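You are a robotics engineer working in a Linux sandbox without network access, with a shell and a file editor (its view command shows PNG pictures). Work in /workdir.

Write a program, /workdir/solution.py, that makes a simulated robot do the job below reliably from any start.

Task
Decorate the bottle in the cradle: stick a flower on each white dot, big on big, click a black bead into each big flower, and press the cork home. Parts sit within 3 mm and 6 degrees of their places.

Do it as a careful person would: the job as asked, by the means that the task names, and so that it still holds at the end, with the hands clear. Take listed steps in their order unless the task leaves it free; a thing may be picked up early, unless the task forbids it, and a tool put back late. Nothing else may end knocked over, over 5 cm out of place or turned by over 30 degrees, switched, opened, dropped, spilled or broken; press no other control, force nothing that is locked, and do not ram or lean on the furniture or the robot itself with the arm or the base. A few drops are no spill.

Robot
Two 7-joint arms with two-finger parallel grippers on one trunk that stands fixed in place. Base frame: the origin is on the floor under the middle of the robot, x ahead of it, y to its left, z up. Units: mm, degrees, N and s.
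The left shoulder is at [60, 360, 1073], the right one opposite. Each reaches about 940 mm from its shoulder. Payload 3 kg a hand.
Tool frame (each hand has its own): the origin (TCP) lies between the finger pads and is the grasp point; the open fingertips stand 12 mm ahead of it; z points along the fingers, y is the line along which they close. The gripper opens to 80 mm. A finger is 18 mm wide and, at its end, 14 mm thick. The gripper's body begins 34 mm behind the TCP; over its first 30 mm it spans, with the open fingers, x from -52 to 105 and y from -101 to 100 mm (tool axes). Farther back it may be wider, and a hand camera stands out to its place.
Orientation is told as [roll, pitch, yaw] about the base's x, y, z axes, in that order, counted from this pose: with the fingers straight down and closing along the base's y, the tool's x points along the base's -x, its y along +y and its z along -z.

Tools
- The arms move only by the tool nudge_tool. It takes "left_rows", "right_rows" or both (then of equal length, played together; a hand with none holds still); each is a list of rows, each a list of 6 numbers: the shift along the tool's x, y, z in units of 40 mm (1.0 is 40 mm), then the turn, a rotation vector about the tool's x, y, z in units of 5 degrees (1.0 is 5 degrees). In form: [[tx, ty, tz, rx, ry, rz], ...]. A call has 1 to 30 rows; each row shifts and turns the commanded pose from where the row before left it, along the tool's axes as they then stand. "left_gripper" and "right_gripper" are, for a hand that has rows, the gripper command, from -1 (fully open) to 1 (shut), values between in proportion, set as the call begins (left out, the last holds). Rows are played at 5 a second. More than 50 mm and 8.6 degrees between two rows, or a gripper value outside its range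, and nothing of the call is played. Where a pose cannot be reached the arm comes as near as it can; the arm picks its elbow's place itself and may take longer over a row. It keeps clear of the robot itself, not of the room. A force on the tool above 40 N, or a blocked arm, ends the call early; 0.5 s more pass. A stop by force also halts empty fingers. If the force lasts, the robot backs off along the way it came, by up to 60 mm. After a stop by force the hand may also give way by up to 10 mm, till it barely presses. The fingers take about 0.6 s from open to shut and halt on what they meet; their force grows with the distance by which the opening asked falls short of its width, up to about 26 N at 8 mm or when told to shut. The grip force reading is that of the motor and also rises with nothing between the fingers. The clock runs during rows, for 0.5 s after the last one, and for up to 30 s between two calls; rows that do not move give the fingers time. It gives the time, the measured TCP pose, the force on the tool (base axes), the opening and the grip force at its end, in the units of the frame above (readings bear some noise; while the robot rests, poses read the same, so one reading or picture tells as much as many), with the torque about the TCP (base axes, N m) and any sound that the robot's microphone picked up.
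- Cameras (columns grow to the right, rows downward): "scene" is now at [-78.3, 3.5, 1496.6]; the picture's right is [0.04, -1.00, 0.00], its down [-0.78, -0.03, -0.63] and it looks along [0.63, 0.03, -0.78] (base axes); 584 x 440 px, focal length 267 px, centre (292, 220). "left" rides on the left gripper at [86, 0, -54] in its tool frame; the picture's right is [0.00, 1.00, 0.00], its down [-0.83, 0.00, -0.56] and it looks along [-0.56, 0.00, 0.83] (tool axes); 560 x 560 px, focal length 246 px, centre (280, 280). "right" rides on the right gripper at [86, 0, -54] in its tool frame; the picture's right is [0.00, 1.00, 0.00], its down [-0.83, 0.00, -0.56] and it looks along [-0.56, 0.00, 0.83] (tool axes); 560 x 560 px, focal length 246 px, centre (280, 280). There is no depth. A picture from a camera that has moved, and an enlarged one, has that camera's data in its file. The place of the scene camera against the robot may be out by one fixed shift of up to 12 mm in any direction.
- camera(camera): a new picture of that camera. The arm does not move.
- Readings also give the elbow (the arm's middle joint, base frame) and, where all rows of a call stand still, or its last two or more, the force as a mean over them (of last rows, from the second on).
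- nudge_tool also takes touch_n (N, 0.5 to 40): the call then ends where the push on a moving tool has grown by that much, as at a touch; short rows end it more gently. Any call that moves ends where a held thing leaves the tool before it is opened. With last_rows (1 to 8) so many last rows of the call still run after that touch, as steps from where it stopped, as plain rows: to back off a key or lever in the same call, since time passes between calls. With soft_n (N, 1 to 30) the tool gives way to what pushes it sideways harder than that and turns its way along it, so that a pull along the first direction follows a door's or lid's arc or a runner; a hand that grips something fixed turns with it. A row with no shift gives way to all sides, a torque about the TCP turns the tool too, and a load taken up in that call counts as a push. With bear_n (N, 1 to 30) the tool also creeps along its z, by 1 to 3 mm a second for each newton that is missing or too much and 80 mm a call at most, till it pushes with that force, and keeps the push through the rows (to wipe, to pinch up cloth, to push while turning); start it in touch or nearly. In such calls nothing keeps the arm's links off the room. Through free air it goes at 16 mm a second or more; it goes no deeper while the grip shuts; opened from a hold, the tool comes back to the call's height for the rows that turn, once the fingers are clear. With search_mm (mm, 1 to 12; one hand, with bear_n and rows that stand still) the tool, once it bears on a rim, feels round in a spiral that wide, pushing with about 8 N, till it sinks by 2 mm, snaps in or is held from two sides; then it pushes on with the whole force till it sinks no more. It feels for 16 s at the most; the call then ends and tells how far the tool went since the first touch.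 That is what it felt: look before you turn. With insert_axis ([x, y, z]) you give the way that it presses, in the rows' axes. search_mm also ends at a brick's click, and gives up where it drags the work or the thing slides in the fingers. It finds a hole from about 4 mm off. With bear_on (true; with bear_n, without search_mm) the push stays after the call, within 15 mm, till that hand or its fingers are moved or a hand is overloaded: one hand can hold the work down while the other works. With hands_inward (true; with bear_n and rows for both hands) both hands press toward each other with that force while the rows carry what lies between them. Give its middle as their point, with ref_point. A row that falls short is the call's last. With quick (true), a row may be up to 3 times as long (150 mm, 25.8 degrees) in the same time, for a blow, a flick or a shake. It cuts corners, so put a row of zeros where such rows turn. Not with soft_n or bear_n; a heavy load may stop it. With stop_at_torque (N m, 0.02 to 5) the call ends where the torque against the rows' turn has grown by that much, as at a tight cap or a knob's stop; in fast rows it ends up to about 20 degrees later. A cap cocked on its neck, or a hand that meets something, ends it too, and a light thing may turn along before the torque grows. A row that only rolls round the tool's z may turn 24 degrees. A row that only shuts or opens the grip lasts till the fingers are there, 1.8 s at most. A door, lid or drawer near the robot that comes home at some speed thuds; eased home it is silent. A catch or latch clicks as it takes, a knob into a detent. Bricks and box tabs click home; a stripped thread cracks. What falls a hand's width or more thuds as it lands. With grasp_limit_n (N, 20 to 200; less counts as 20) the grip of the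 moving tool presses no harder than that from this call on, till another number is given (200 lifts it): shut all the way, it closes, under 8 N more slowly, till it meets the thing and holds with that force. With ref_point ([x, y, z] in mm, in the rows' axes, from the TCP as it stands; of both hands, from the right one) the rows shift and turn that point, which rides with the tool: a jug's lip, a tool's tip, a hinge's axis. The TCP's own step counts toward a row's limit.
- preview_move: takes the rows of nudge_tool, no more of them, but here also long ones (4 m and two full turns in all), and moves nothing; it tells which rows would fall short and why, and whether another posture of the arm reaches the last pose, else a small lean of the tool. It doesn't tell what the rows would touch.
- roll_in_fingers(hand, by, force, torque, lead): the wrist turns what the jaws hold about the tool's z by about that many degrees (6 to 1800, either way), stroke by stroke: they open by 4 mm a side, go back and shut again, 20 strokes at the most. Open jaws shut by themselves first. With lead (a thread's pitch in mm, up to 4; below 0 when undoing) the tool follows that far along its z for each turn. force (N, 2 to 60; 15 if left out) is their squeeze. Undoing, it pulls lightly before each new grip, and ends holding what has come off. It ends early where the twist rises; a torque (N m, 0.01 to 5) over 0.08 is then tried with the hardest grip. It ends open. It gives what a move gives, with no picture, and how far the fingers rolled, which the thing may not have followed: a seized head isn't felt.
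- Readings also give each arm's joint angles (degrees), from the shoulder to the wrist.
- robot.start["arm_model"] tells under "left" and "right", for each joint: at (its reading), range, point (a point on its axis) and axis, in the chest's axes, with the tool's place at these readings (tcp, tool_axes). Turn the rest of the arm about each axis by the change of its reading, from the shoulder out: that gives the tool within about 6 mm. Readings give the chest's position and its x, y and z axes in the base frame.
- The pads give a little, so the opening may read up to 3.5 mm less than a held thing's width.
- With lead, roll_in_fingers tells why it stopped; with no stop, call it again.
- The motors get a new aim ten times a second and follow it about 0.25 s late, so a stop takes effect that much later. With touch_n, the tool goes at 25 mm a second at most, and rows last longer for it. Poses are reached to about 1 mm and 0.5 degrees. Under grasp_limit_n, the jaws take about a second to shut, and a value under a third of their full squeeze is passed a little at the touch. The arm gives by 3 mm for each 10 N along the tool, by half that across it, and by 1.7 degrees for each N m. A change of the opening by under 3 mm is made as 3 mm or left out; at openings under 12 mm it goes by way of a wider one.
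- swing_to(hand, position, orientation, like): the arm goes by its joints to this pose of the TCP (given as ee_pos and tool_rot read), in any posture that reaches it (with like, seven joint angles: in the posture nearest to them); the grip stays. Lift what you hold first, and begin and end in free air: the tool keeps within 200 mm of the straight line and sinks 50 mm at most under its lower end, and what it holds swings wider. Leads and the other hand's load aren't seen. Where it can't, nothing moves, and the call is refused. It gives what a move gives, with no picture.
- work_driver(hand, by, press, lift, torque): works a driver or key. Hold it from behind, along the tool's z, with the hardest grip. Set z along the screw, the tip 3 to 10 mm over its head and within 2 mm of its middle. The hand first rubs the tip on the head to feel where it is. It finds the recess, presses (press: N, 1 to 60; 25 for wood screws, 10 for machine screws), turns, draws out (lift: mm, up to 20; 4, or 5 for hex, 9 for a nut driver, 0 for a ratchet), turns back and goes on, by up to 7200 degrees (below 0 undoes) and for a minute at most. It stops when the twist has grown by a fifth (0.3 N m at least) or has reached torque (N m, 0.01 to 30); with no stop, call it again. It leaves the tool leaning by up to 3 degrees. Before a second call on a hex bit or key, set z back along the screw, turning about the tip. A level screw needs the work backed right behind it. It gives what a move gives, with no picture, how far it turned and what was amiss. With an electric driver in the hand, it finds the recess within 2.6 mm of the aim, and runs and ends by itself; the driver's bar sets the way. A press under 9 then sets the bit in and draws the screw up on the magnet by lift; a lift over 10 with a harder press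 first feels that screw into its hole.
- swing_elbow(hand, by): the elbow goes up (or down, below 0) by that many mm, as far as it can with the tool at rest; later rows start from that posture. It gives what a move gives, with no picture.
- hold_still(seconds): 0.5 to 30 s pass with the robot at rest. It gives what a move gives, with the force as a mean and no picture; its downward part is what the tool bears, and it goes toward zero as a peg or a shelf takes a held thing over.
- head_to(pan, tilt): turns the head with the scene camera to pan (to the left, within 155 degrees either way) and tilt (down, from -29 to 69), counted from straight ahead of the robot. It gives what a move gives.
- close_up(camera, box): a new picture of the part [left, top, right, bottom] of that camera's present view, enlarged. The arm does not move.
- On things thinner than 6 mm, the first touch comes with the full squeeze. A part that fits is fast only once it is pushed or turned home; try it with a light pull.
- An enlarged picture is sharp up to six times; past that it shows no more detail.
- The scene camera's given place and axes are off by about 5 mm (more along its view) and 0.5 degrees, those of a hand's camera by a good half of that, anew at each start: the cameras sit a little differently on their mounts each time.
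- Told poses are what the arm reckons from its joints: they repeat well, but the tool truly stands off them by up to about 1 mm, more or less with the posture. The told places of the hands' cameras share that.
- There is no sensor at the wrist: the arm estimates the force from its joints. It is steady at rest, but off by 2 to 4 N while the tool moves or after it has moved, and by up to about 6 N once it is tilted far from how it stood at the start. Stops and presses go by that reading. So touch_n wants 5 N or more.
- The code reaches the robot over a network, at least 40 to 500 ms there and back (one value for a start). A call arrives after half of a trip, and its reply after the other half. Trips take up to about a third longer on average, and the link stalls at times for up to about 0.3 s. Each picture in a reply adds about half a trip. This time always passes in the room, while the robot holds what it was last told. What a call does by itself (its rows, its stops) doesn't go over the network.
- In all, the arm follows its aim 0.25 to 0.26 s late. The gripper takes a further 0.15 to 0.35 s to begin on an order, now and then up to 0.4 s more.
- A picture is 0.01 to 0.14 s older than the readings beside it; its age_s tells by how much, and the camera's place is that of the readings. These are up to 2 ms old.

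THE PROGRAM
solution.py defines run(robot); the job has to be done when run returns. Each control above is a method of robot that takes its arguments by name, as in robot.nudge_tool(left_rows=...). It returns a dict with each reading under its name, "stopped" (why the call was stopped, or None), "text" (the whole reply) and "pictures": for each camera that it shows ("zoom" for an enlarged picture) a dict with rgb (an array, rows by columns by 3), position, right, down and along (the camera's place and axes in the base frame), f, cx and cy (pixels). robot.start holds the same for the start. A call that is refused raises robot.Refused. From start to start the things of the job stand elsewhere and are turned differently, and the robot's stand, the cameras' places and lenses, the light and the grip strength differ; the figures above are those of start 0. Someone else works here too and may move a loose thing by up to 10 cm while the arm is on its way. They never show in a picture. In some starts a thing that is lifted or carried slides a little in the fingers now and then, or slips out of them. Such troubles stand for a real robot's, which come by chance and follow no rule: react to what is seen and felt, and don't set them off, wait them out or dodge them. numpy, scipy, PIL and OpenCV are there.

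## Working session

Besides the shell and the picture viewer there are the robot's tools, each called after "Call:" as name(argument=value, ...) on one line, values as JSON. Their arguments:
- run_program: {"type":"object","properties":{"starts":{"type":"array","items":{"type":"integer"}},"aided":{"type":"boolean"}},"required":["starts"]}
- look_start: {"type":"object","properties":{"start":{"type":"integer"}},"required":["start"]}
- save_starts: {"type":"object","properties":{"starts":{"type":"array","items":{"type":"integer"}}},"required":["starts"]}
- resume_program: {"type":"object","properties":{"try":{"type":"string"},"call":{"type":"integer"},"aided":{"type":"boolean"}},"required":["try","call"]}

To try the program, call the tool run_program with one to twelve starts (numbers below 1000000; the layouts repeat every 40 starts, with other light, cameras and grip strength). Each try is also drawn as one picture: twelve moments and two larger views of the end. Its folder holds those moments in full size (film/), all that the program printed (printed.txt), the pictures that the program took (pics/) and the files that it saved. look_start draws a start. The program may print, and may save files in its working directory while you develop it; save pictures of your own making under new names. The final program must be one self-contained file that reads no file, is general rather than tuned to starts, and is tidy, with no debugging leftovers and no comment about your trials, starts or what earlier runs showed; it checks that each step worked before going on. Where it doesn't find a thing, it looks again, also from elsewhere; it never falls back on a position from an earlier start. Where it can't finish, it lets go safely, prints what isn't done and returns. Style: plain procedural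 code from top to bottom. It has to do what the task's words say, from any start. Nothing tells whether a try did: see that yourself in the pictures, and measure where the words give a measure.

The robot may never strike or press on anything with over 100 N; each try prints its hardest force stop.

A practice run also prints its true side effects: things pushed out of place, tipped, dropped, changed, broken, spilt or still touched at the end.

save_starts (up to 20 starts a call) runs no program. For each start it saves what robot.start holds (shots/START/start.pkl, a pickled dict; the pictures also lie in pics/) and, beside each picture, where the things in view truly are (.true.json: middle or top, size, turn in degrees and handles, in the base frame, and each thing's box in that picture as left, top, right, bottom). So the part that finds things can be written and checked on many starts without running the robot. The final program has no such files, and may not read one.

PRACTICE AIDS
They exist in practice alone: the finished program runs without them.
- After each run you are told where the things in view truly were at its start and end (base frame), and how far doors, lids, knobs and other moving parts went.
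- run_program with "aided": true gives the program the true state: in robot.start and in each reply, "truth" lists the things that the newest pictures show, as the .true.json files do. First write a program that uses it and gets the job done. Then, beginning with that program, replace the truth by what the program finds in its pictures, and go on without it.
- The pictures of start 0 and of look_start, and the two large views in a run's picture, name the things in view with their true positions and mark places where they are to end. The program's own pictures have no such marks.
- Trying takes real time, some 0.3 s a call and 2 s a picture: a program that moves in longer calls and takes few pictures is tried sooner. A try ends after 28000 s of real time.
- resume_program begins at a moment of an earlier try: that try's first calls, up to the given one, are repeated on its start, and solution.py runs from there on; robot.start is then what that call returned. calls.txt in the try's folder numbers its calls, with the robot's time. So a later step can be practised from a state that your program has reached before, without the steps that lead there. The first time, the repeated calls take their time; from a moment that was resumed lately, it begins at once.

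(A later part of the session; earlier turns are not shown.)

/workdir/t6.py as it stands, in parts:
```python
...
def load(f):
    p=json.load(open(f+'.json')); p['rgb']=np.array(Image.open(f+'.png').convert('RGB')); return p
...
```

```bash
cd /workdir; ls; wc -l src/* dev/*; cat src/a_head.py src/b_motion.py
```

```text
dev
mont.py
pics
runs
shots
solution.py
src
start0
t1.py
t2.py
t3.py
t4.py
t5.py
t6.py
t7.py
tab.py
   47 src/a_head.py
  259 src/b_motion.py
  134 src/c_vision.py
   73 src/d_shapes.py
  160 src/e_bottle.py
   36 dev/base.py
   31 dev/ex1.py
   18 dev/ex2.py
   22 dev/ex3.py
   31 dev/ex4.py
   37 dev/ex5.py
   16 dev/ex6.py
   43 dev/ex7.py
    8 dev/h5.py
  915 total
"""Decorate the bottle in the cradle: flowers on the dots, beads in the big flowers, cork home.

Units are mm, degrees, N and s. A tool pose is [x, y, z, roll, pitch, yaw] in the base frame,
with the yaw counted on past half a turn, as the wrist winds up. The bench frame has its origin
in the middle of the bottle, u from the neck to the bottom, v to the back of the table, z up.
"""
import cv2
import numpy as np
from scipy.optimize import least_squares
from scipy.spatial.transform import Rotation

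HANDS = ("left", "right")
UP = np.array([0.0, 0.0, 1.0])
STILL = [0.0] * 6
FINGERS_DOWN = np.diag([-1.0, 1.0, -1.0])
PARKED = {"left": [330, 480, 1130, 0, 0, 0], "right": [330, -480, 1130, 0, 0, 0]}

# The hand, in the tool frame.
CAMERA_PLACE = np.array([86.0, 0.0, -54.0])
CAMERA_SIGHT = np.array([-0.562, 0.0, 0.827])
PAD_NOTCHES = np.array([[8.75, 0.0, 3.4], [0.0, 0.0, -5.35]])
PAD_HALF_WIDTH = 9.0
FINGERTIP = 12.0

# The work, in the bench frame. An obstacle is a column: u from, u to, v from, v to, top.
BOTTLE_TOP = 22.0
BOARD_TOP = -22.0
TABLE_TOP = -31.0
TABLE = [-2000, 2000, -2000, 2000, TABLE_TOP]
BOARD = [-272, 328, -150, 90, BOARD_TOP]
SHEET = [155, 305, -105, 45, BOARD_TOP + 1.5]
CORK_REST = [-236, -203, -16, 25, -17]
NECK = [-102, -55, -21, 21, 19]
BOTTLE = [[-55, 103, -52, 52, 15], [-46, 99, -45, 45, BOTTLE_TOP], NECK]
CRADLE = [[-18, 82, -65, 65, -6], [103, 118, -40, 40, 2]]
RACK = [-242, -112, -120, -90, -14]
CLUTTER = [[100, 460, 140, 900, 135], [-400, 900, 225, 900, 45], [-345, -95, 285, 900, 280],
           [570, 900, 90, 900, 100], [-900, -380, 120, 900, 230]]
FIXTURES = [TABLE, BOARD, SHEET, CORK_REST, RACK] + BOTTLE + CRADLE + CLUTTER

state = {}


class Trouble(Exception):
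    """A step did not work out."""


# ---------------------------------------------------------------- geometry

def unit(vector):
    return vector / np.linalg.norm(vector, axis=-1, keepdims=True)


def turn(rotation_vector):
    """Rotation matrix of a rotation vector in degrees."""
    return Rotation.from_rotvec(rotation_vector, degrees=True).as_matrix()


def angle_between(a, b):
    return np.degrees(np.arccos(np.clip(unit(a) @ unit(b), -1, 1)))


def axes_of(poses):
    """Tool axes, as columns, of one pose or of a list of poses."""
    angles = np.asarray(poses, float)[..., 3:]
    return Rotation.from_euler("xyz", angles, degrees=True).as_matrix() @ FINGERS_DOWN


def pose_with(point, in_tool, roll, pitch, yaw):
    """The pose with these angles that brings a point of the tool frame to a point in the room."""
    pose = np.array([0, 0, 0, roll, pitch, yaw], float)
    pose[:3] = point - axes_of(pose) @ in_tool
    return pose


def shifted(pose, shift):
    return np.asarray(pose, float) + np.r_[shift, 0, 0, 0]


def to_bench(points):
    return (points - state["bench"]["centre"]) @ state["bench"]["axes"]


def from_bench(points):
    return np.asarray(points, float) @ state["bench"]["axes"].T + state["bench"]["centre"]


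def path_through(poses, step, swing):
    """Poses along straight legs, at most `step` mm and `swing` degrees apart."""
    path = [np.asarray(poses[0], float)]
    for goal in poses[1:]:
        leg = goal - path[-1]
        count = np.ceil(max(np.linalg.norm(leg[:3]) / step, np.linalg.norm(leg[3:]) / swing))
        path += list(np.linspace(path[-1], goal, int(count) + 1)[1:])


# ---------------------------------------------------------------- reach and clearance

def arm_chain(hand, joints):
    """Joint points, joint axes, TCP and tool axes for rows of joint angles."""
    start = state["robot"].start
    model = start["arm_model"][hand]
    axes = np.tile(np.array(start["chest axes"]).T, (len(joints), 1, 1))
    origin = np.tile(start["chest position"], (len(joints), 1))
    points, lines = [], []
    for k, (point, axis) in enumerate(zip(model["point"], model["axis"])):
        points.append(axes @ point + origin)
        lines.append(axes @ axis)
        axes = axes @ turn(np.outer(joints[:, k] - model["at"][k], axis))
        origin = points[-1] - axes @ point
    tool_axes = Rotation.from_matrix(np.array(model["tool_axes"]).T).as_matrix()
    return np.stack(points, 1), np.stack(lines, 1), axes @ model["tcp"] + origin, axes @ tool_axes


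def strain(hand, poses):
    """How awkward each pose is for the arm: near 0 when easy, infinite when out of reach."""
    start = state["robot"].start
    model = start["arm_model"][hand]
    low, high = np.array(model["range"]).T
    low[3] = 38
    middle, half = (low + high) / 2, (high - low) / 2
    first = np.r_[start[hand + "_ee_pos"], start[hand + "_tool_rot"]]
    joints = np.tile(model["at"], (len(poses), 1))
    for share in np.r_[np.linspace(0.05, 1, 20), np.ones(12)]:
        aim = first + share * (poses - first)
        points, lines, tcp, axes = arm_chain(hand, joints)
        twist = Rotation.from_matrix(axes_of(aim) @ axes.transpose(0, 2, 1)).as_rotvec()
        error = np.c_[(aim[:, :3] - tcp) / 300, twist]
        slopes = np.concatenate([np.cross(lines, tcp[:, None] - points) / 300, lines], 2)
        inverse = slopes @ np.linalg.inv(slopes.transpose(0, 2, 1) @ slopes + 1e-3 * np.eye(6))
        relax = -0.25 * ((joints - middle) / half) ** 9
        error_left = error - np.einsum("njk,nj->nk", slopes, relax)
        change = np.degrees(relax + np.einsum("njk,nk->nj", inverse, error_left))
        joints = np.clip(joints + np.clip(change, -25, 25), low, high)
    slack = np.minimum(joints - low, high - joints).min(1)
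    wrist = to_bench(points[:, 4])[:, None]
    fine = (np.abs(error).max(1) < 0.01) & (slack > 6) & (gap_to(wrist, FIXTURES)[:, 0] > 70)
    return np.where(fine, 12 / slack.clip(1), np.inf)


def block(xs, ys, zs, radius):
    """Balls (x, y, z, radius) on a grid."""
    return np.stack(np.meshgrid(xs, ys, zs, [radius]), -1).reshape(-1, 4)


def hand_balls(opening):
    """The hand as balls in the tool frame. Those of the fingertips are points."""
    sides = np.array([[-1], [1]])
    tips = (sides * (opening / 2 + np.array([0, 7, 14]))).ravel()
    roots = (sides * (opening / 2 + np.array([8, 21]))).ravel()
    across = np.linspace(-96, 96, 17)
    return np.vstack([
        block(np.linspace(-1, 1, 5) * PAD_HALF_WIDTH, tips, [FINGERTIP, 4, -4], 0),
        block([-6, 6], roots, [-20, -29], 6),
        block([-13, 0, 13], across, [-41], 9),
        block([-22, 22], across, [-56, -74, -92], 11),
        block([-47, -35], [-14, 0, 14], [-53, -69, -85], 10),
        block([95], [0], [-68], 23),
        block([50, 70], [0], [-80], 16),
        block([0], [0], [-135, -175, -215], 56),
        block([50], [50], [-135], 35)])


def gap_to(points, columns):
    """Distance from points of the bench frame to the nearest column, below 0 inside one."""
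    nearest = np.full(points.shape[:-1], np.inf)
    u, v, z = points[..., 0], points[..., 1], points[..., 2]
    for u0, u1, v0, v1, top in columns:
        gaps = np.stack([np.maximum(u0 - u, u - u1), np.maximum(v0 - v, v - v1), z - top])
        distance = np.linalg.norm(gaps.clip(0), axis=0) + gaps.max(0).clip(max=0)
        nearest = np.minimum(nearest, distance)
    return nearest


def clearance(poses, opening, columns):
    """The least gap between the hand and the columns, for each pose."""
    balls = hand_balls(opening)
    points = balls[:, :3] @ axes_of(poses).transpose(0, 2, 1) + np.asarray(poses)[:, None, :3]
    return (gap_to(to_bench(points), columns) - balls[:, 3]).min(1)


def obstacles(but=()):
    """The fixtures and a column for every known part, leaving out the parts named."""
    columns = list(FIXTURES)
    for part in state["parts"]:
        if not any(part is other for other in but):
            points = to_bench(points_of(part))
            low, high = points.min(0), points.max(0)
            columns.append([low[0], high[0], low[1], high[1], high[2]])
    return columns


# ---------------------------------------------------------------- moving

def note(reply, hand=None, yaw_near=0.0):
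    """Keep the readings of a reply."""
    for side in HANDS:
        arm = state[side]
        pose = np.r_[reply[side + "_ee_pos"], reply[side + "_tool_rot"]]
        near = yaw_near if side == hand else arm["pose"][5]
        pose[5] += 360 * round((near - pose[5]) / 360)
        arm["pose"] = pose
        arm["opening"] = reply[side + "_opening"]
        arm["force"] = np.array(reply[side + "_wrist_force"])


def rows_along(path):
    axes = axes_of(path)
    shifts = np.einsum("nji,nj->ni", axes[:-1], np.diff(path[:, :3], axis=0))
    turns = Rotation.from_matrix(axes[:-1].transpose(0, 2, 1) @ axes[1:]).as_rotvec(degrees=True)
    return np.c_[shifts / 40, turns / 5].tolist()


def play(hand, rows, yaw_near=None, opening=None, **options):
    """One call of nudge_tool. Tells why it stopped early, or None."""
    if opening is not None:
        options[hand + "_gripper"] = float(np.clip(1 - opening / 40, -1, 1))
    reply = state["robot"].nudge_tool(**{hand + "_rows": rows}, **options)
    note(reply, hand, state[hand]["pose"][5] if yaw_near is None else yaw_near)
    return reply["stopped"]


def go(hand, poses, step=40, **options):
    """Move through the poses along straight legs. Tells why it stopped early, or None."""
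    path = path_through([state[hand]["pose"]] + list(poses), step, 8)
    for first in range(0, len(path) - 1, 28):
        piece = path[first:first + 29]
        piece[0] = state[hand]["pose"] if first == 0 else piece[0]
        rest = [STILL] * 2 if first + 29 >= len(path) else []
        stopped = play(hand, rows_along(piece) + rest, piece[:, 5].mean(), **options)
        if stopped:
            return stopped
    return None


def set_opening(hand, opening):
    play(hand, [STILL] * 4, opening=opening)


def in_reach(hand, poses):
    """Ask the robot whether it can follow these legs from where it stands."""
    path = path_through([state[hand]["pose"]] + list(poses), 150, 25)
    if len(path) > 31:
        path = path_through([state[hand]["pose"]] + list(poses), 400, 60)
    try:
        reply = state["robot"].preview_move(**{hand + "_rows": rows_along(path)})
    except state["robot"].Refused:
        return False
    return "every row is in reach" in reply["text"]


def route(start, goal, opening, columns):
    """Legs from one pose to another, as low over the obstacles as is safe, or None."""
    ends = clearance(np.array([start, goal]), opening, columns).min()
    for level in (-100, 75, 105, 150, 210, 280):
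        legs = [shifted(pose, UP * max(0, from_bench(UP * level)[2] - pose[2]))
                for pose in (start, goal)]
        if clearance(path_through(legs, 12, 6), opening, columns).min() > 16:
            whole = path_through([start] + legs + [goal], 12, 6)
            if clearance(whole, opening, columns).min() > min(ends, 3) - 1:
                return legs + [goal]
    return None


def travel(hand, goal, opening=None, then=(), but=()):
    """Go to a pose over the obstacles, if it and the poses after it can be reached."""
    arm = state[hand]
    widest = max(arm["opening"], opening or 0)
    legs = route(arm["pose"], goal, widest, obstacles(but))
    if legs is None or not in_reach(hand, legs + list(then)):
        return False
    stopped = go(hand, legs, opening=opening)
    if stopped:
        raise Trouble(f"the {hand} arm was stopped on its way: {stopped}")
    if np.abs(goal - arm["pose"]).max() > 1.5:
        go(hand, [goal])
    return np.abs(goal - arm["pose"]).max() < 3


def effort(hand, poses):
    """A cost for the way from where the hand stands to each pose."""
    change = poses - state[hand]["pose"]
    return np.linalg.norm(change[:, :3], axis=1) / 600 + np.linalg.norm(change[:, 3:], axis=1) / 200


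def park(hand):
    """Take the hand up and back to its own side, out of the other one's way."""
    goal = np.array(PARKED[hand], float)
    for _ in range(3):
        pose = state[hand]["pose"]
        if np.abs(goal - pose).max() < 10:
            return
        raised = shifted(pose, UP * np.clip(980 - pose[2], 0, 120))
        inward = np.r_[450, pose[1], max(raised[2], 1050), 0, 0, pose[5] / 2]
        ways = [[raised, inward, goal], [raised, goal], [inward, goal], [goal]]
        way = next((way for way in ways if in_reach(hand, way)), ways[0])
        go(hand, way)
    if np.abs(goal - state[hand]["pose"]).max() > 10:
        raise Trouble(f"the {hand} arm did not get out of the way")


def make_room_for(hand):
    park(HANDS[1 - HANDS.index(hand)])
```

```bash
cd /workdir; cat src/c_vision.py src/d_shapes.py
```

```text
# ---------------------------------------------------------------- pictures

def as_view(picture, camera):
    """A picture with the place and axes of its camera, corrected by the calibration."""
    axes = np.array([picture["right"], picture["down"], picture["along"]]).T
    view = {"rgb": picture["rgb"], "f": picture["f"], "mid": np.r_[picture["cx"], picture["cy"]],
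            "eye": np.array(picture["position"]), "axes": axes, "camera": camera}
    if camera in HANDS:
        view["pose"] = state[camera]["pose"]
        view = remounted(view, state[camera]["mount"])
    return view


def remounted(view, mount):
    """The view after a shift and a turn of its camera on the mount, and a shift in the room."""
    eye = view["eye"] + view["axes"] @ mount[:3] + mount[6:]
    return dict(view, eye=eye, axes=view["axes"] @ turn(mount[3:6]))


def pixels_of(view, points):
    seen = (points - view["eye"]) @ view["axes"]
    return view["mid"] + view["f"] * seen[..., :2] / seen[..., 2:]


def rays_of(view, pixels):
    flat = (np.asarray(pixels, float) - view["mid"]) / view["f"]
    return np.concatenate([flat, np.ones_like(flat[..., :1])], -1) @ view["axes"].T


def on_level(view, pixels, height):
    """Where the pixels lie on a level plane."""
    rays = rays_of(view, pixels)
    return view["eye"] + rays * (height - view["eye"][2]) / rays[..., 2:]


def scale_at(view, point):
    """Pixels for each mm at a point."""
    return view["f"] / ((point - view["eye"]) @ view["axes"][:, 2])


def picture(camera):
    return as_view(state["robot"].camera(camera=camera)["pictures"][camera], camera)


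def enlarged(camera, middle, half, size=(560, 560)):
    """An enlarged picture of a square about a pixel."""
    half = int(np.clip(half, size[0] / 12 + 1, min(size) / 2))
    left, top = np.clip(np.round(middle).astype(int) - half, 0, np.array(size) - 2 * half).tolist()
    reply = state["robot"].close_up(camera=camera, box=[left, top, left + 2 * half, top + 2 * half])
    return as_view(reply["pictures"]["zoom"], camera)


def close_up(hand, point, radius):
    """An enlarged picture, from the hand's camera, of what lies within a radius of a point."""
    arm = state[hand]
    tool = axes_of(arm["pose"])
    axes = np.c_[[0, 1, 0], np.cross(CAMERA_SIGHT, [0, 1, 0]), CAMERA_SIGHT]
    lens = state["robot"].start["pictures"][hand]
    view = remounted({"eye": arm["pose"][:3] + tool @ CAMERA_PLACE, "axes": tool @ axes,
                      "f": lens["f"], "mid": np.r_[lens["cx"], lens["cy"]]}, arm["mount"])
    return enlarged(hand, pixels_of(view, point), 1.1 * radius * scale_at(view, point))


def view_poses(hand, point, distance, pitches):
    """Poses from which the hand's camera faces a point, with a cost for each."""
    aim = CAMERA_PLACE + CAMERA_SIGHT * distance
    poses = np.array([pose_with(point, aim, 0, pitch, yaw)
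                      for pitch in pitches for yaw in range(-240, 241, 20)])
    poses = poses[clearance(poses, 80, obstacles()) > 20]
    if not len(poses):
        return poses, np.zeros(0)
    cost = strain(hand, poses) + effort(hand, poses)
    return poses[np.isfinite(cost)], cost[np.isfinite(cost)]


def travel_to_best(hand, poses, cost, opening=None):
    make_room_for(hand)
    return any(travel(hand, poses[k], opening) for k in np.argsort(cost)[:6])


def face(hand, point, distance, pitch=30):
    """Bring the hand's camera to face a point, from straight above where the arm allows."""
    poses, cost = view_poses(hand, point, distance, range(-30, 46, 15))
    return len(poses) > 0 and travel_to_best(hand, poses, cost + abs(poses[:, 4] - pitch) / 30, 80)


def smooth_colours(view, blur=1.0):
    """Red, green and blue of a picture, with the grain taken out."""
    return cv2.GaussianBlur(view["rgb"].astype(np.float32), (0, 0), blur).transpose(2, 0, 1)


def blobs(mask, least):
    """The connected patches of a mask, largest first, each as an array of pixels."""
    count, labels, stats, _ = cv2.connectedComponentsWithStats(mask.astype(np.uint8))
    order = [k for k in 1 + np.argsort(-stats[1:, 4]) if stats[k, 4] >= least]
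    return [np.argwhere(labels == k)[:, ::-1] + 0.5 for k in order[:60]]


def filled(view, pixels, grow=0):
    """A mask of the hull round these pixels, grown by so many pixels."""
    mask = np.zeros(view["rgb"].shape[:2], np.uint8)
    hull = cv2.convexHull(np.clip(pixels, -5000, 5000).astype(np.int32))
    cv2.fillConvexPoly(mask, hull, 1)
    if grow >= 1:
        cv2.polylines(mask, [hull], True, 1, int(2 * grow))
    return mask > 0


def sample(image, pixels):
    grid = (pixels - 0.5).astype(np.float32)
    return cv2.remap(image, grid[..., 0], grid[..., 1], cv2.INTER_LINEAR,
                     borderMode=cv2.BORDER_REPLICATE)


def find_circle(view, image, centre, radius, reach, axes=np.eye(3)):
    """The rim of a disc that is brighter than its surroundings, in the plane of two axes.

    Gives its centre, its radius and the share of the rim that was seen.
    """
    angles = np.linspace(0, 2 * np.pi, 60, endpoint=False)
    spokes = np.c_[np.cos(angles), np.sin(angles)]
    for reach in (reach, reach / 2, reach / 4):
        radii = np.linspace(radius - reach, radius + reach, 61)
        flat = spokes[:, None] * radii[:, None]
        shades = sample(image, pixels_of(view, centre + flat @ axes[:, :2].T))
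        drops = cv2.GaussianBlur(-np.gradient(shades, axis=1), (0, 1), 2)
        rim = flat[np.arange(len(flat)), drops.argmax(1)]
        fit = least_squares(lambda x: np.linalg.norm(rim - x[:2], axis=1) - x[2], [0, 0, radius],
                            loss="cauchy", f_scale=reach / 10)
        centre, radius = centre + axes[:, :2] @ fit.x[:2], fit.x[2]
    limit = 0.1 + 0.6 / scale_at(view, centre)
    return centre, radius, np.mean((np.abs(fit.fun) < limit) & (drops.max(1) > 0))


# ---------------------------------------------------------------- shapes

def revolved(profile, count=36):
    """Points round the z axis for a profile of (radius, z)."""
    angles = np.linspace(0, 2 * np.pi, count, endpoint=False)
    return np.array([[r * np.cos(a), r * np.sin(a), z] for r, z in profile for a in angles])


def flower_shape(spread, petal):
    """Five rounded petals of a radius, `spread` from the middle, the first one along x."""
    profile = [(petal - 2, -4.5), (petal - 0.6, -3.9), (petal, -2.5),
               (petal, 2.0), (petal - 0.7, 3.7), (petal - 2.2, 4.5)]
    one = revolved(profile, 20) + [spread, 0, 0]
    one = one[one[:, 0] >= spread]
    return np.vstack([one @ turn(UP * 72 * k).T for k in range(5)])


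def bottle_shape():
    """The flat bottle on its side, in the bench frame."""
    rings = [(-52, 22, 18), (-48, 34, 20), (-38, 46.5, 22), (-24, 51.5, 22), (94, 47.5, 22),
             (100, 45, 20), (102.5, 40, 16)]
    angles = np.linspace(0, 2 * np.pi, 40, endpoint=False)
    across, high = [np.sign(w) * np.abs(w) ** 0.5 for w in (np.cos(angles), np.sin(angles))]
    body = [np.c_[np.full(len(angles), u), across * v, high * z] for u, v, z in rings]
    neck = revolved([(13.5, -102), (15, -100), (17.5, -86)])[:, [2, 0, 1]]
    return np.vstack(body + [neck])


# A part has its origin in the middle of the band where it is gripped; it goes in along its -z.
SHAPES = {
    "big": flower_shape(8.5, 5.4),
    "small": flower_shape(5.5, 3.4),
    "bead": revolved([(1.4, -9.9), (2.35, -8.8), (2.35, -4), (6, -3.8), (6, 3.8), (4, 6.1)]),
    "cork": revolved([(8.5, -25.5), (10.5, -23), (10.5, -9.5), (15, -9.5), (16, -8.5), (16, 7.5),
                      (14, 9.5)]),
    "bottle": bottle_shape()}
COMPASS = np.array([[np.cos(a), np.sin(a)] for a in np.arange(48) * np.pi / 24])


def points_of(part):
    return SHAPES[part["kind"]] @ part["axes"].T + part["centre"]


def outline_of(view, pixels):
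    """How far a patch of pixels reaches in each direction of the picture."""
    hull = cv2.convexHull(pixels.astype(np.float32))[:, 0]
    return {"view": view, "reach": (hull @ COMPASS.T).max(0) + 0.3, "use": np.ones(len(COMPASS))}


def fit_shape(part, outlines, shift=(50, 50, 50), twist=(90, 90, 90), rest=None, soft=0.25):
    """Move a part till it fills its outlines.

    `shift` and `twist` tell how far it may be off along and about each axis of the room;
    `rest` is the height that its lowest point should have. The result has a "misfit" in mm.
    """
    def moved(x):
        return dict(part, centre=part["centre"] + x[:3], axes=turn(x[3:]) @ part["axes"])

    def misses(x):
        points = points_of(moved(x))
        return np.concatenate([
            line["use"] * ((pixels_of(line["view"], points) @ COMPASS.T).max(0) - line["reach"])
            / scale_at(line["view"], part["centre"]) for line in outlines])

    def residuals(x):
        errors = misses(x)
        lifted = [] if rest is None else [points_of(moved(x))[:, 2].min() - rest]
        return np.r_[errors / (1 + (errors / soft) ** 2) ** 0.25, x / np.r_[shift, twist], lifted]

    x = least_squares(residuals, np.full(6, 0.01), x_scale=[1, 1, 1, 5, 5, 5], max_nfev=30).x
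    return dict(moved(x), misfit=np.abs(misses(x)).mean())
```

```bash
cd /workdir; cat src/e_bottle.py dev/ex7.py; cat tab.py mont.py
```

```text
# ---------------------------------------------------------------- the bottle and the cameras

def blue_patches(view, least):
    red, green, blue = smooth_colours(view)
    mask = (blue > 1.6 * red + 12) & (blue > 1.2 * green)
    return blobs(cv2.morphologyEx(mask.astype(np.uint8), cv2.MORPH_CLOSE, np.ones((3, 3))), least)


def white_patches(view, patch):
    """The white patches that lie within a blue one."""
    red, green, blue = smooth_colours(view)
    body = filled(view, patch)
    white = body & (red > 0.72 * blue) & (blue > 0.8 * red) & (red > 0.5 * np.median(blue[body]))
    return blobs(white, max(6, len(patch) / 400))


def dot_count(view, patch):
    """How many filled ellipses of white a blue patch has."""
    count = 0
    for spot in white_patches(view, patch):
        long, short = np.sqrt(np.linalg.eigvalsh(np.cov(spot.T)))[::-1]
        count += long < 3 * short and abs(len(spot) / (4 * np.pi * long * short) - 1) < 0.05
    return count


def fit_bottle(view, patch):
    """The level bottle that best fills a blue patch."""
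    ray = rays_of(view, patch.mean(0))
    distance = view["f"] * np.sqrt(15000 / filled(view, patch).sum())
    guesses = [{"kind": "bottle", "centre": view["eye"] + ray * distance, "axes": turn(UP * yaw)}
               for yaw in range(0, 360, 45)]
    fits = [fit_shape(guess, [outline_of(view, patch)], (500,) * 3, (0.01, 0.01, 500), soft=2)
            for guess in guesses]
    return min(fits, key=lambda fit: fit["misfit"])


def find_bottle():
    """Look round with the head for the blue bottle that has white dots."""
    robot = state["robot"]
    pan, tilt = robot.start["head pan, tilt"]
    for aim in [None, (pan - 20, tilt), (pan + 20, tilt), (0, 35), (0, 65), (-45, 50), (45, 50)]:
        if aim:
            robot.head_to(pan=aim[0], tilt=aim[1])
        scene = picture("scene")
        size = scene["rgb"].shape[1::-1]
        for patch in blue_patches(scene, 80)[:5]:
            view = enlarged("scene", patch.mean(0), 0.7 * np.ptp(patch, axis=0).max(), size)
            for body in blue_patches(view, 3000)[:2]:
                if dot_count(view, body) >= 3:
                    bottle = fit_bottle(view, body)
                    if bottle["misfit"] < 4:
                        return bottle
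    raise Trouble("the bottle with the white dots was not found")


def dots_in(view, patch, height):
    """Centre and radius of each white dot that a view shows, on a level plane."""
    red = smooth_colours(view)[0]
    dots = []
    for spot in white_patches(view, patch):
        points = on_level(view, spot, height)
        radius = np.sqrt(2 * points[:, :2].var(0).sum())
        if 4 < radius < 14:
            centre, radius, seen = find_circle(view, red, points.mean(0), radius, 2.5)
            if seen > 0.7:
                dots.append((centre, radius))
    return dots


def notch_pixels(view):
    """The two black notches between the shut finger pads, or None."""
    shade = cv2.GaussianBlur(np.log(view["rgb"].mean(2) + 6), (0, 0), 3)
    pits = np.minimum(*[cv2.morphologyEx(shade, cv2.MORPH_BLACKHAT, np.ones(size))
                        for size in ((1, 25), (25, 1))])
    spots = blobs(pits > max(0.2, 0.4 * pits.max()), 12)
    spots = [(spot.mean(0), sample(pits, spot.mean(0)[None, None])[0, 0]) for spot in spots]
    expected = pixels_of(view, view["pose"][:3] + PAD_NOTCHES @ axes_of(view["pose"]).T)
    apart = expected[1, 1] - expected[0, 1]
    pairs = [(depth_a * depth_b, np.array([a, b])) for a, depth_a in spots for b, depth_b in spots
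             if abs(a[0] - b[0]) < 8 and 0.82 < (b[1] - a[1]) / apart < 1.25]
    return max(pairs, key=lambda pair: pair[0])[1] if pairs else None


def calibration_views(hand):
    """Views of the bottle from well-spread sides, the last one with the fingers shut."""
    middle = from_bench([0, 0, BOTTLE_TOP])
    views = []
    for _ in range(4):
        poses, cost = view_poses(hand, middle, 230, (-10, 10, 30))
        if views and len(poses):
            before = Rotation.from_matrix(axes_of([view["pose"] for view in views]))
            apart = [(before.inv() * Rotation.from_matrix(axes)).magnitude().min()
                     for axes in axes_of(poses)]
            sights = np.array([view["axes"][:, 2] for view in views])
            aside = np.arccos((axes_of(poses) @ CAMERA_SIGHT @ sights.T).max(1).clip(-1, 1))
            cost = cost - 2 * np.minimum(apart, 1.1) - 3 * np.minimum(aside, 0.6)
        elif len(poses):
            cost = cost + abs(poses[:, 4] - 30) / 20
        if len(poses) and travel_to_best(hand, poses, cost, 80):
            views.append(close_up(hand, from_bench([0, 0, 0]), 125))
    return views


def calibrate(hand):
    """Find how the hand's camera truly sits, and with it the bottle and its dots."""
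    arm = state[hand]
    arm["mount"] = np.zeros(9)
    views = calibration_views(hand)
    if len(views) < 2:
        return False
    set_opening(hand, 0)
    shut = enlarged(hand, [280, 380], 55)
    notches = notch_pixels(shut)
    views = [view for view in views if blue_patches(view, 3000)]
    patches = [blue_patches(view, 3000)[0] for view in views]
    if len(views) < 2:
        return False
    offset = np.mean([view["pose"][:3] + axes_of(view["pose"]) @ CAMERA_PLACE - view["eye"]
                      for view in views + [shut]], 0)

    outlines = [outline_of(view, patch) for view, patch in zip(views, patches)]
    level = (0.01, 0.01, 90)
    bottle = fit_shape(state["bench"], outlines, twist=level, soft=1)
    height = bottle["centre"][2] + BOTTLE_TOP
    dots, sightings = [], []
    for view, patch in zip(views, patches):
        for centre, radius in dots_in(view, patch, height):
            near = [k for k, dot in enumerate(dots) if np.linalg.norm(dot[0] - centre) < 16]
            if not near:
                dots.append((centre, radius))
            sightings.append((view, pixels_of(view, centre), near[0] if near else len(dots) - 1))

    def residuals(x):
        mount = np.r_[x[:6], offset]
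        centres = np.c_[x[7:].reshape(-1, 2), np.full(len(dots), x[6])]
        errors = [(pixels_of(remounted(view, mount), centres[k]) - pixel) / scale_at(view, centres[k])
                  for view, pixel, k in sightings]
        if notches is not None:
            marks = shut["pose"][:3] + PAD_NOTCHES @ axes_of(shut["pose"]).T
            errors += list(3 * (pixels_of(remounted(shut, mount), marks) - notches)
                           / scale_at(shut, marks[0]))
        return np.r_[np.ravel(errors), x[:3] / 30, x[3:6]]

    if len(sightings) < 8:
        return False
    x = np.r_[np.zeros(6), height, np.ravel([dot[0][:2] for dot in dots])]
    x = least_squares(residuals, x, loss="soft_l1", f_scale=0.5).x
    if np.median(np.abs(residuals(x))) > 0.6:
        return False
    arm["mount"] = np.r_[x[:6], offset]
    outlines = [dict(line, view=remounted(line["view"], arm["mount"])) for line in outlines]
    bottle["centre"][2] = x[6] - BOTTLE_TOP
    arm["bench"] = fit_shape(bottle, outlines, (50, 50, 0.01), level, soft=1)
    arm["dots"] = [{"centre": np.r_[x[7 + 2 * k:9 + 2 * k], x[6]], "radius": dot[1]}
                   for k, dot in enumerate(dots) if sum(s[2] == k for s in sightings) >= 2]
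    state["bench"] = arm["bench"]
    print(hand, 'mount', arm["mount"].round(2), 'res %.2f' % np.median(np.abs(residuals(x))), 'n', len(sightings), notches is not None, 'bench', arm["bench"]["centre"].round(1), 'yaw %.2f' % np.degrees(np.arctan2(*arm["bench"]["axes"][1::-1, 0])), 'misfit %.2f' % arm["bench"]["misfit"])  # DEV
    return True


import pickle, time
LOG=[];TR=[]
def begin(robot):
    state.clear()
    state.update(robot=robot, parts=[])
    for hand in HANDS:
        state[hand] = {"pose": np.zeros(6), "mount": np.zeros(9)}
    note(robot.start)
def spy(robot):
    for name in ('camera','close_up'):
        def f(_g=getattr(robot,name),**k):
            r=_g(**k)
            for t in r.get('truth',[]):
                old=[o for o in TR if o['name']==t['name'] and np.linalg.norm(np.array(o['centre'])-t['centre'])<4]
                if old: old[0].update(t)
                else: TR.append(t)
            return r
        setattr(robot,name,f)
def run(robot):
    t0=time.time()
    begin(robot); spy(robot)
    for h in HANDS: park(h)
    state['bench']=b=find_bottle()
    print('scene',b['centre'].round(),np.degrees(np.arctan2(*b["axes"][1::-1, 0])).round(1),round(b['misfit'],2))
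    names={'big resin flower':'big','small resin flower':'small','centre bead':'bead','bottle cork':'cork'}
    done=[]
    for h in HANDS:
        ok=calibrate(h)
        if not ok: print(h,'calibration failed'); continue
        for u in ((-190,-10) if h=='left' else (150,350)):
            P=from_bench([u,-45,BOARD_TOP])
            if face(h,P,330):
                LOG.append(('survey',picture(h),None)); LOG.append(('surveyz',close_up(h,P,165),None))
            else: print('no view',u)
        for t in list(TR):
            if t['name'] in names and not any(t is d for d in done) and (h=='right' or to_bench(np.array(t['centre']))[0]<0):
                c=np.array(t['centre']); r=32 if names[t['name']]=='cork' else 22
                if not face(h,c,190): print('no view',t['name']); continue
                done.append(t)
                LOG.append(('top',close_up(h,c,r),dict(t)))
                if face(h,c,150,-5): LOG.append(('side',close_up(h,c,r),dict(t)))
    pickle.dump(dict(log=LOG,truth=TR,state={k:v for k,v in state.items() if k!='robot'}),open('survey.pkl','wb'))
    print('parts',len(done),'real',round(time.time()-t0))
import json,pickle,glob,numpy as np
def things(s):
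    out=[]
    for c in ['scene','left','right']:
        for t in json.load(open(f'shots/{s}/pics/000_{c}.true.json'))['things']:
            if not any(o['name']==t['name'] and o['centre']==t['centre'] for o in out): out.append(t)
    return out
if __name__=='__main__':
  for s in range(40):
    T=things(s)
    d=pickle.load(open(f'shots/{s}/start.pkl','rb'))
    b=[t for t in T if t['name']=='flower project board']
    bo=[t for t in T if t['name']=='stem-painted bottle']
    print('---',s,'L',d['left_ee_pos'],'R',d['right_ee_pos'],'head',d['head pan, tilt'],'f',[d['pictures'][c]['f'] for c in ['scene','left','right']], 'chest',d['chest position'])
    print('  board',[(t['centre'],t['yaw'],t['size']) for t in b],'bottle',[(t['centre'],t['yaw'],t['size'],t['tilt']) for t in bo])
    for n in ['big resin flower','small resin flower','centre bead','bottle cork']:
        print('   ',n[:8],[(tuple(int(v) for v in t['centre']),int(t['yaw']),t['tilt']) for t in T if t['name']==n])
import sys
from PIL import Image, ImageDraw
out=sys.argv[1]; n=int(sys.argv[2]); sz=int(sys.argv[3]); fs=sys.argv[4:]
W=Image.new('RGB',(sz*n,sz*((len(fs)+n-1)//n)))
for i,f in enumerate(fs):
    im=Image.open(f).convert('RGB'); im.thumbnail((sz,sz),Image.LANCZOS)
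    ImageDraw.Draw(im).text((3,3),f.split('/')[-1],fill=(255,0,0))
    W.paste(im,((i%n)*sz,(i//n)*sz))
W.save(out)
```

```bash
cd /workdir; ls runs; cat > sv.py <<'EOF'
import pickle,sys,numpy as np
from PIL import Image, ImageDraw
def sheet(ims,out,n,sz,labels=None):
    W=Image.new('RGB',(sz*n,sz*((len(ims)+n-1)//n)))
    for i,a in enumerate(ims):
        im=Image.fromarray(np.asarray(a).astype(np.uint8)); im=im.resize((sz,int(sz*im.size[1]/im.size[0])),Image.LANCZOS)
        if labels: ImageDraw.Draw(im).text((3,3),str(labels[i]),fill=(255,0,255))
        W.paste(im,((i%n)*sz,(i//n)*sz))
    W.save(out)
if __name__=='__main__':
    d=pickle.load(open(sys.argv[1],'rb'))
    tags=sys.argv[2].split(',')
    L=[l for l in d['log'] if l[0] in tags]
    sheet([l[1]['rgb'] for l in L],sys.argv[3],int(sys.argv[4]),int(sys.argv[5]),[f"{i} {l[0]} {l[2]['name'][:5]+' '+str(l[2]['tilt']) if l[2] else ''}" for i,l in enumerate(L)])
EOF
python3 sv.py runs/013_start4/survey.pkl top,side /tmp/a.png 5 300; python3 sv.py runs/013_start4/survey.pkl survey,surveyz /tmp/b.png 4 400
```

```text
002_start1
004_start0
005_start0
006_start0
007_start7
008_start0
008_start1
008_start6
009_start0
010_start0
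011_start0
012_start0
013_start31
013_start4
```

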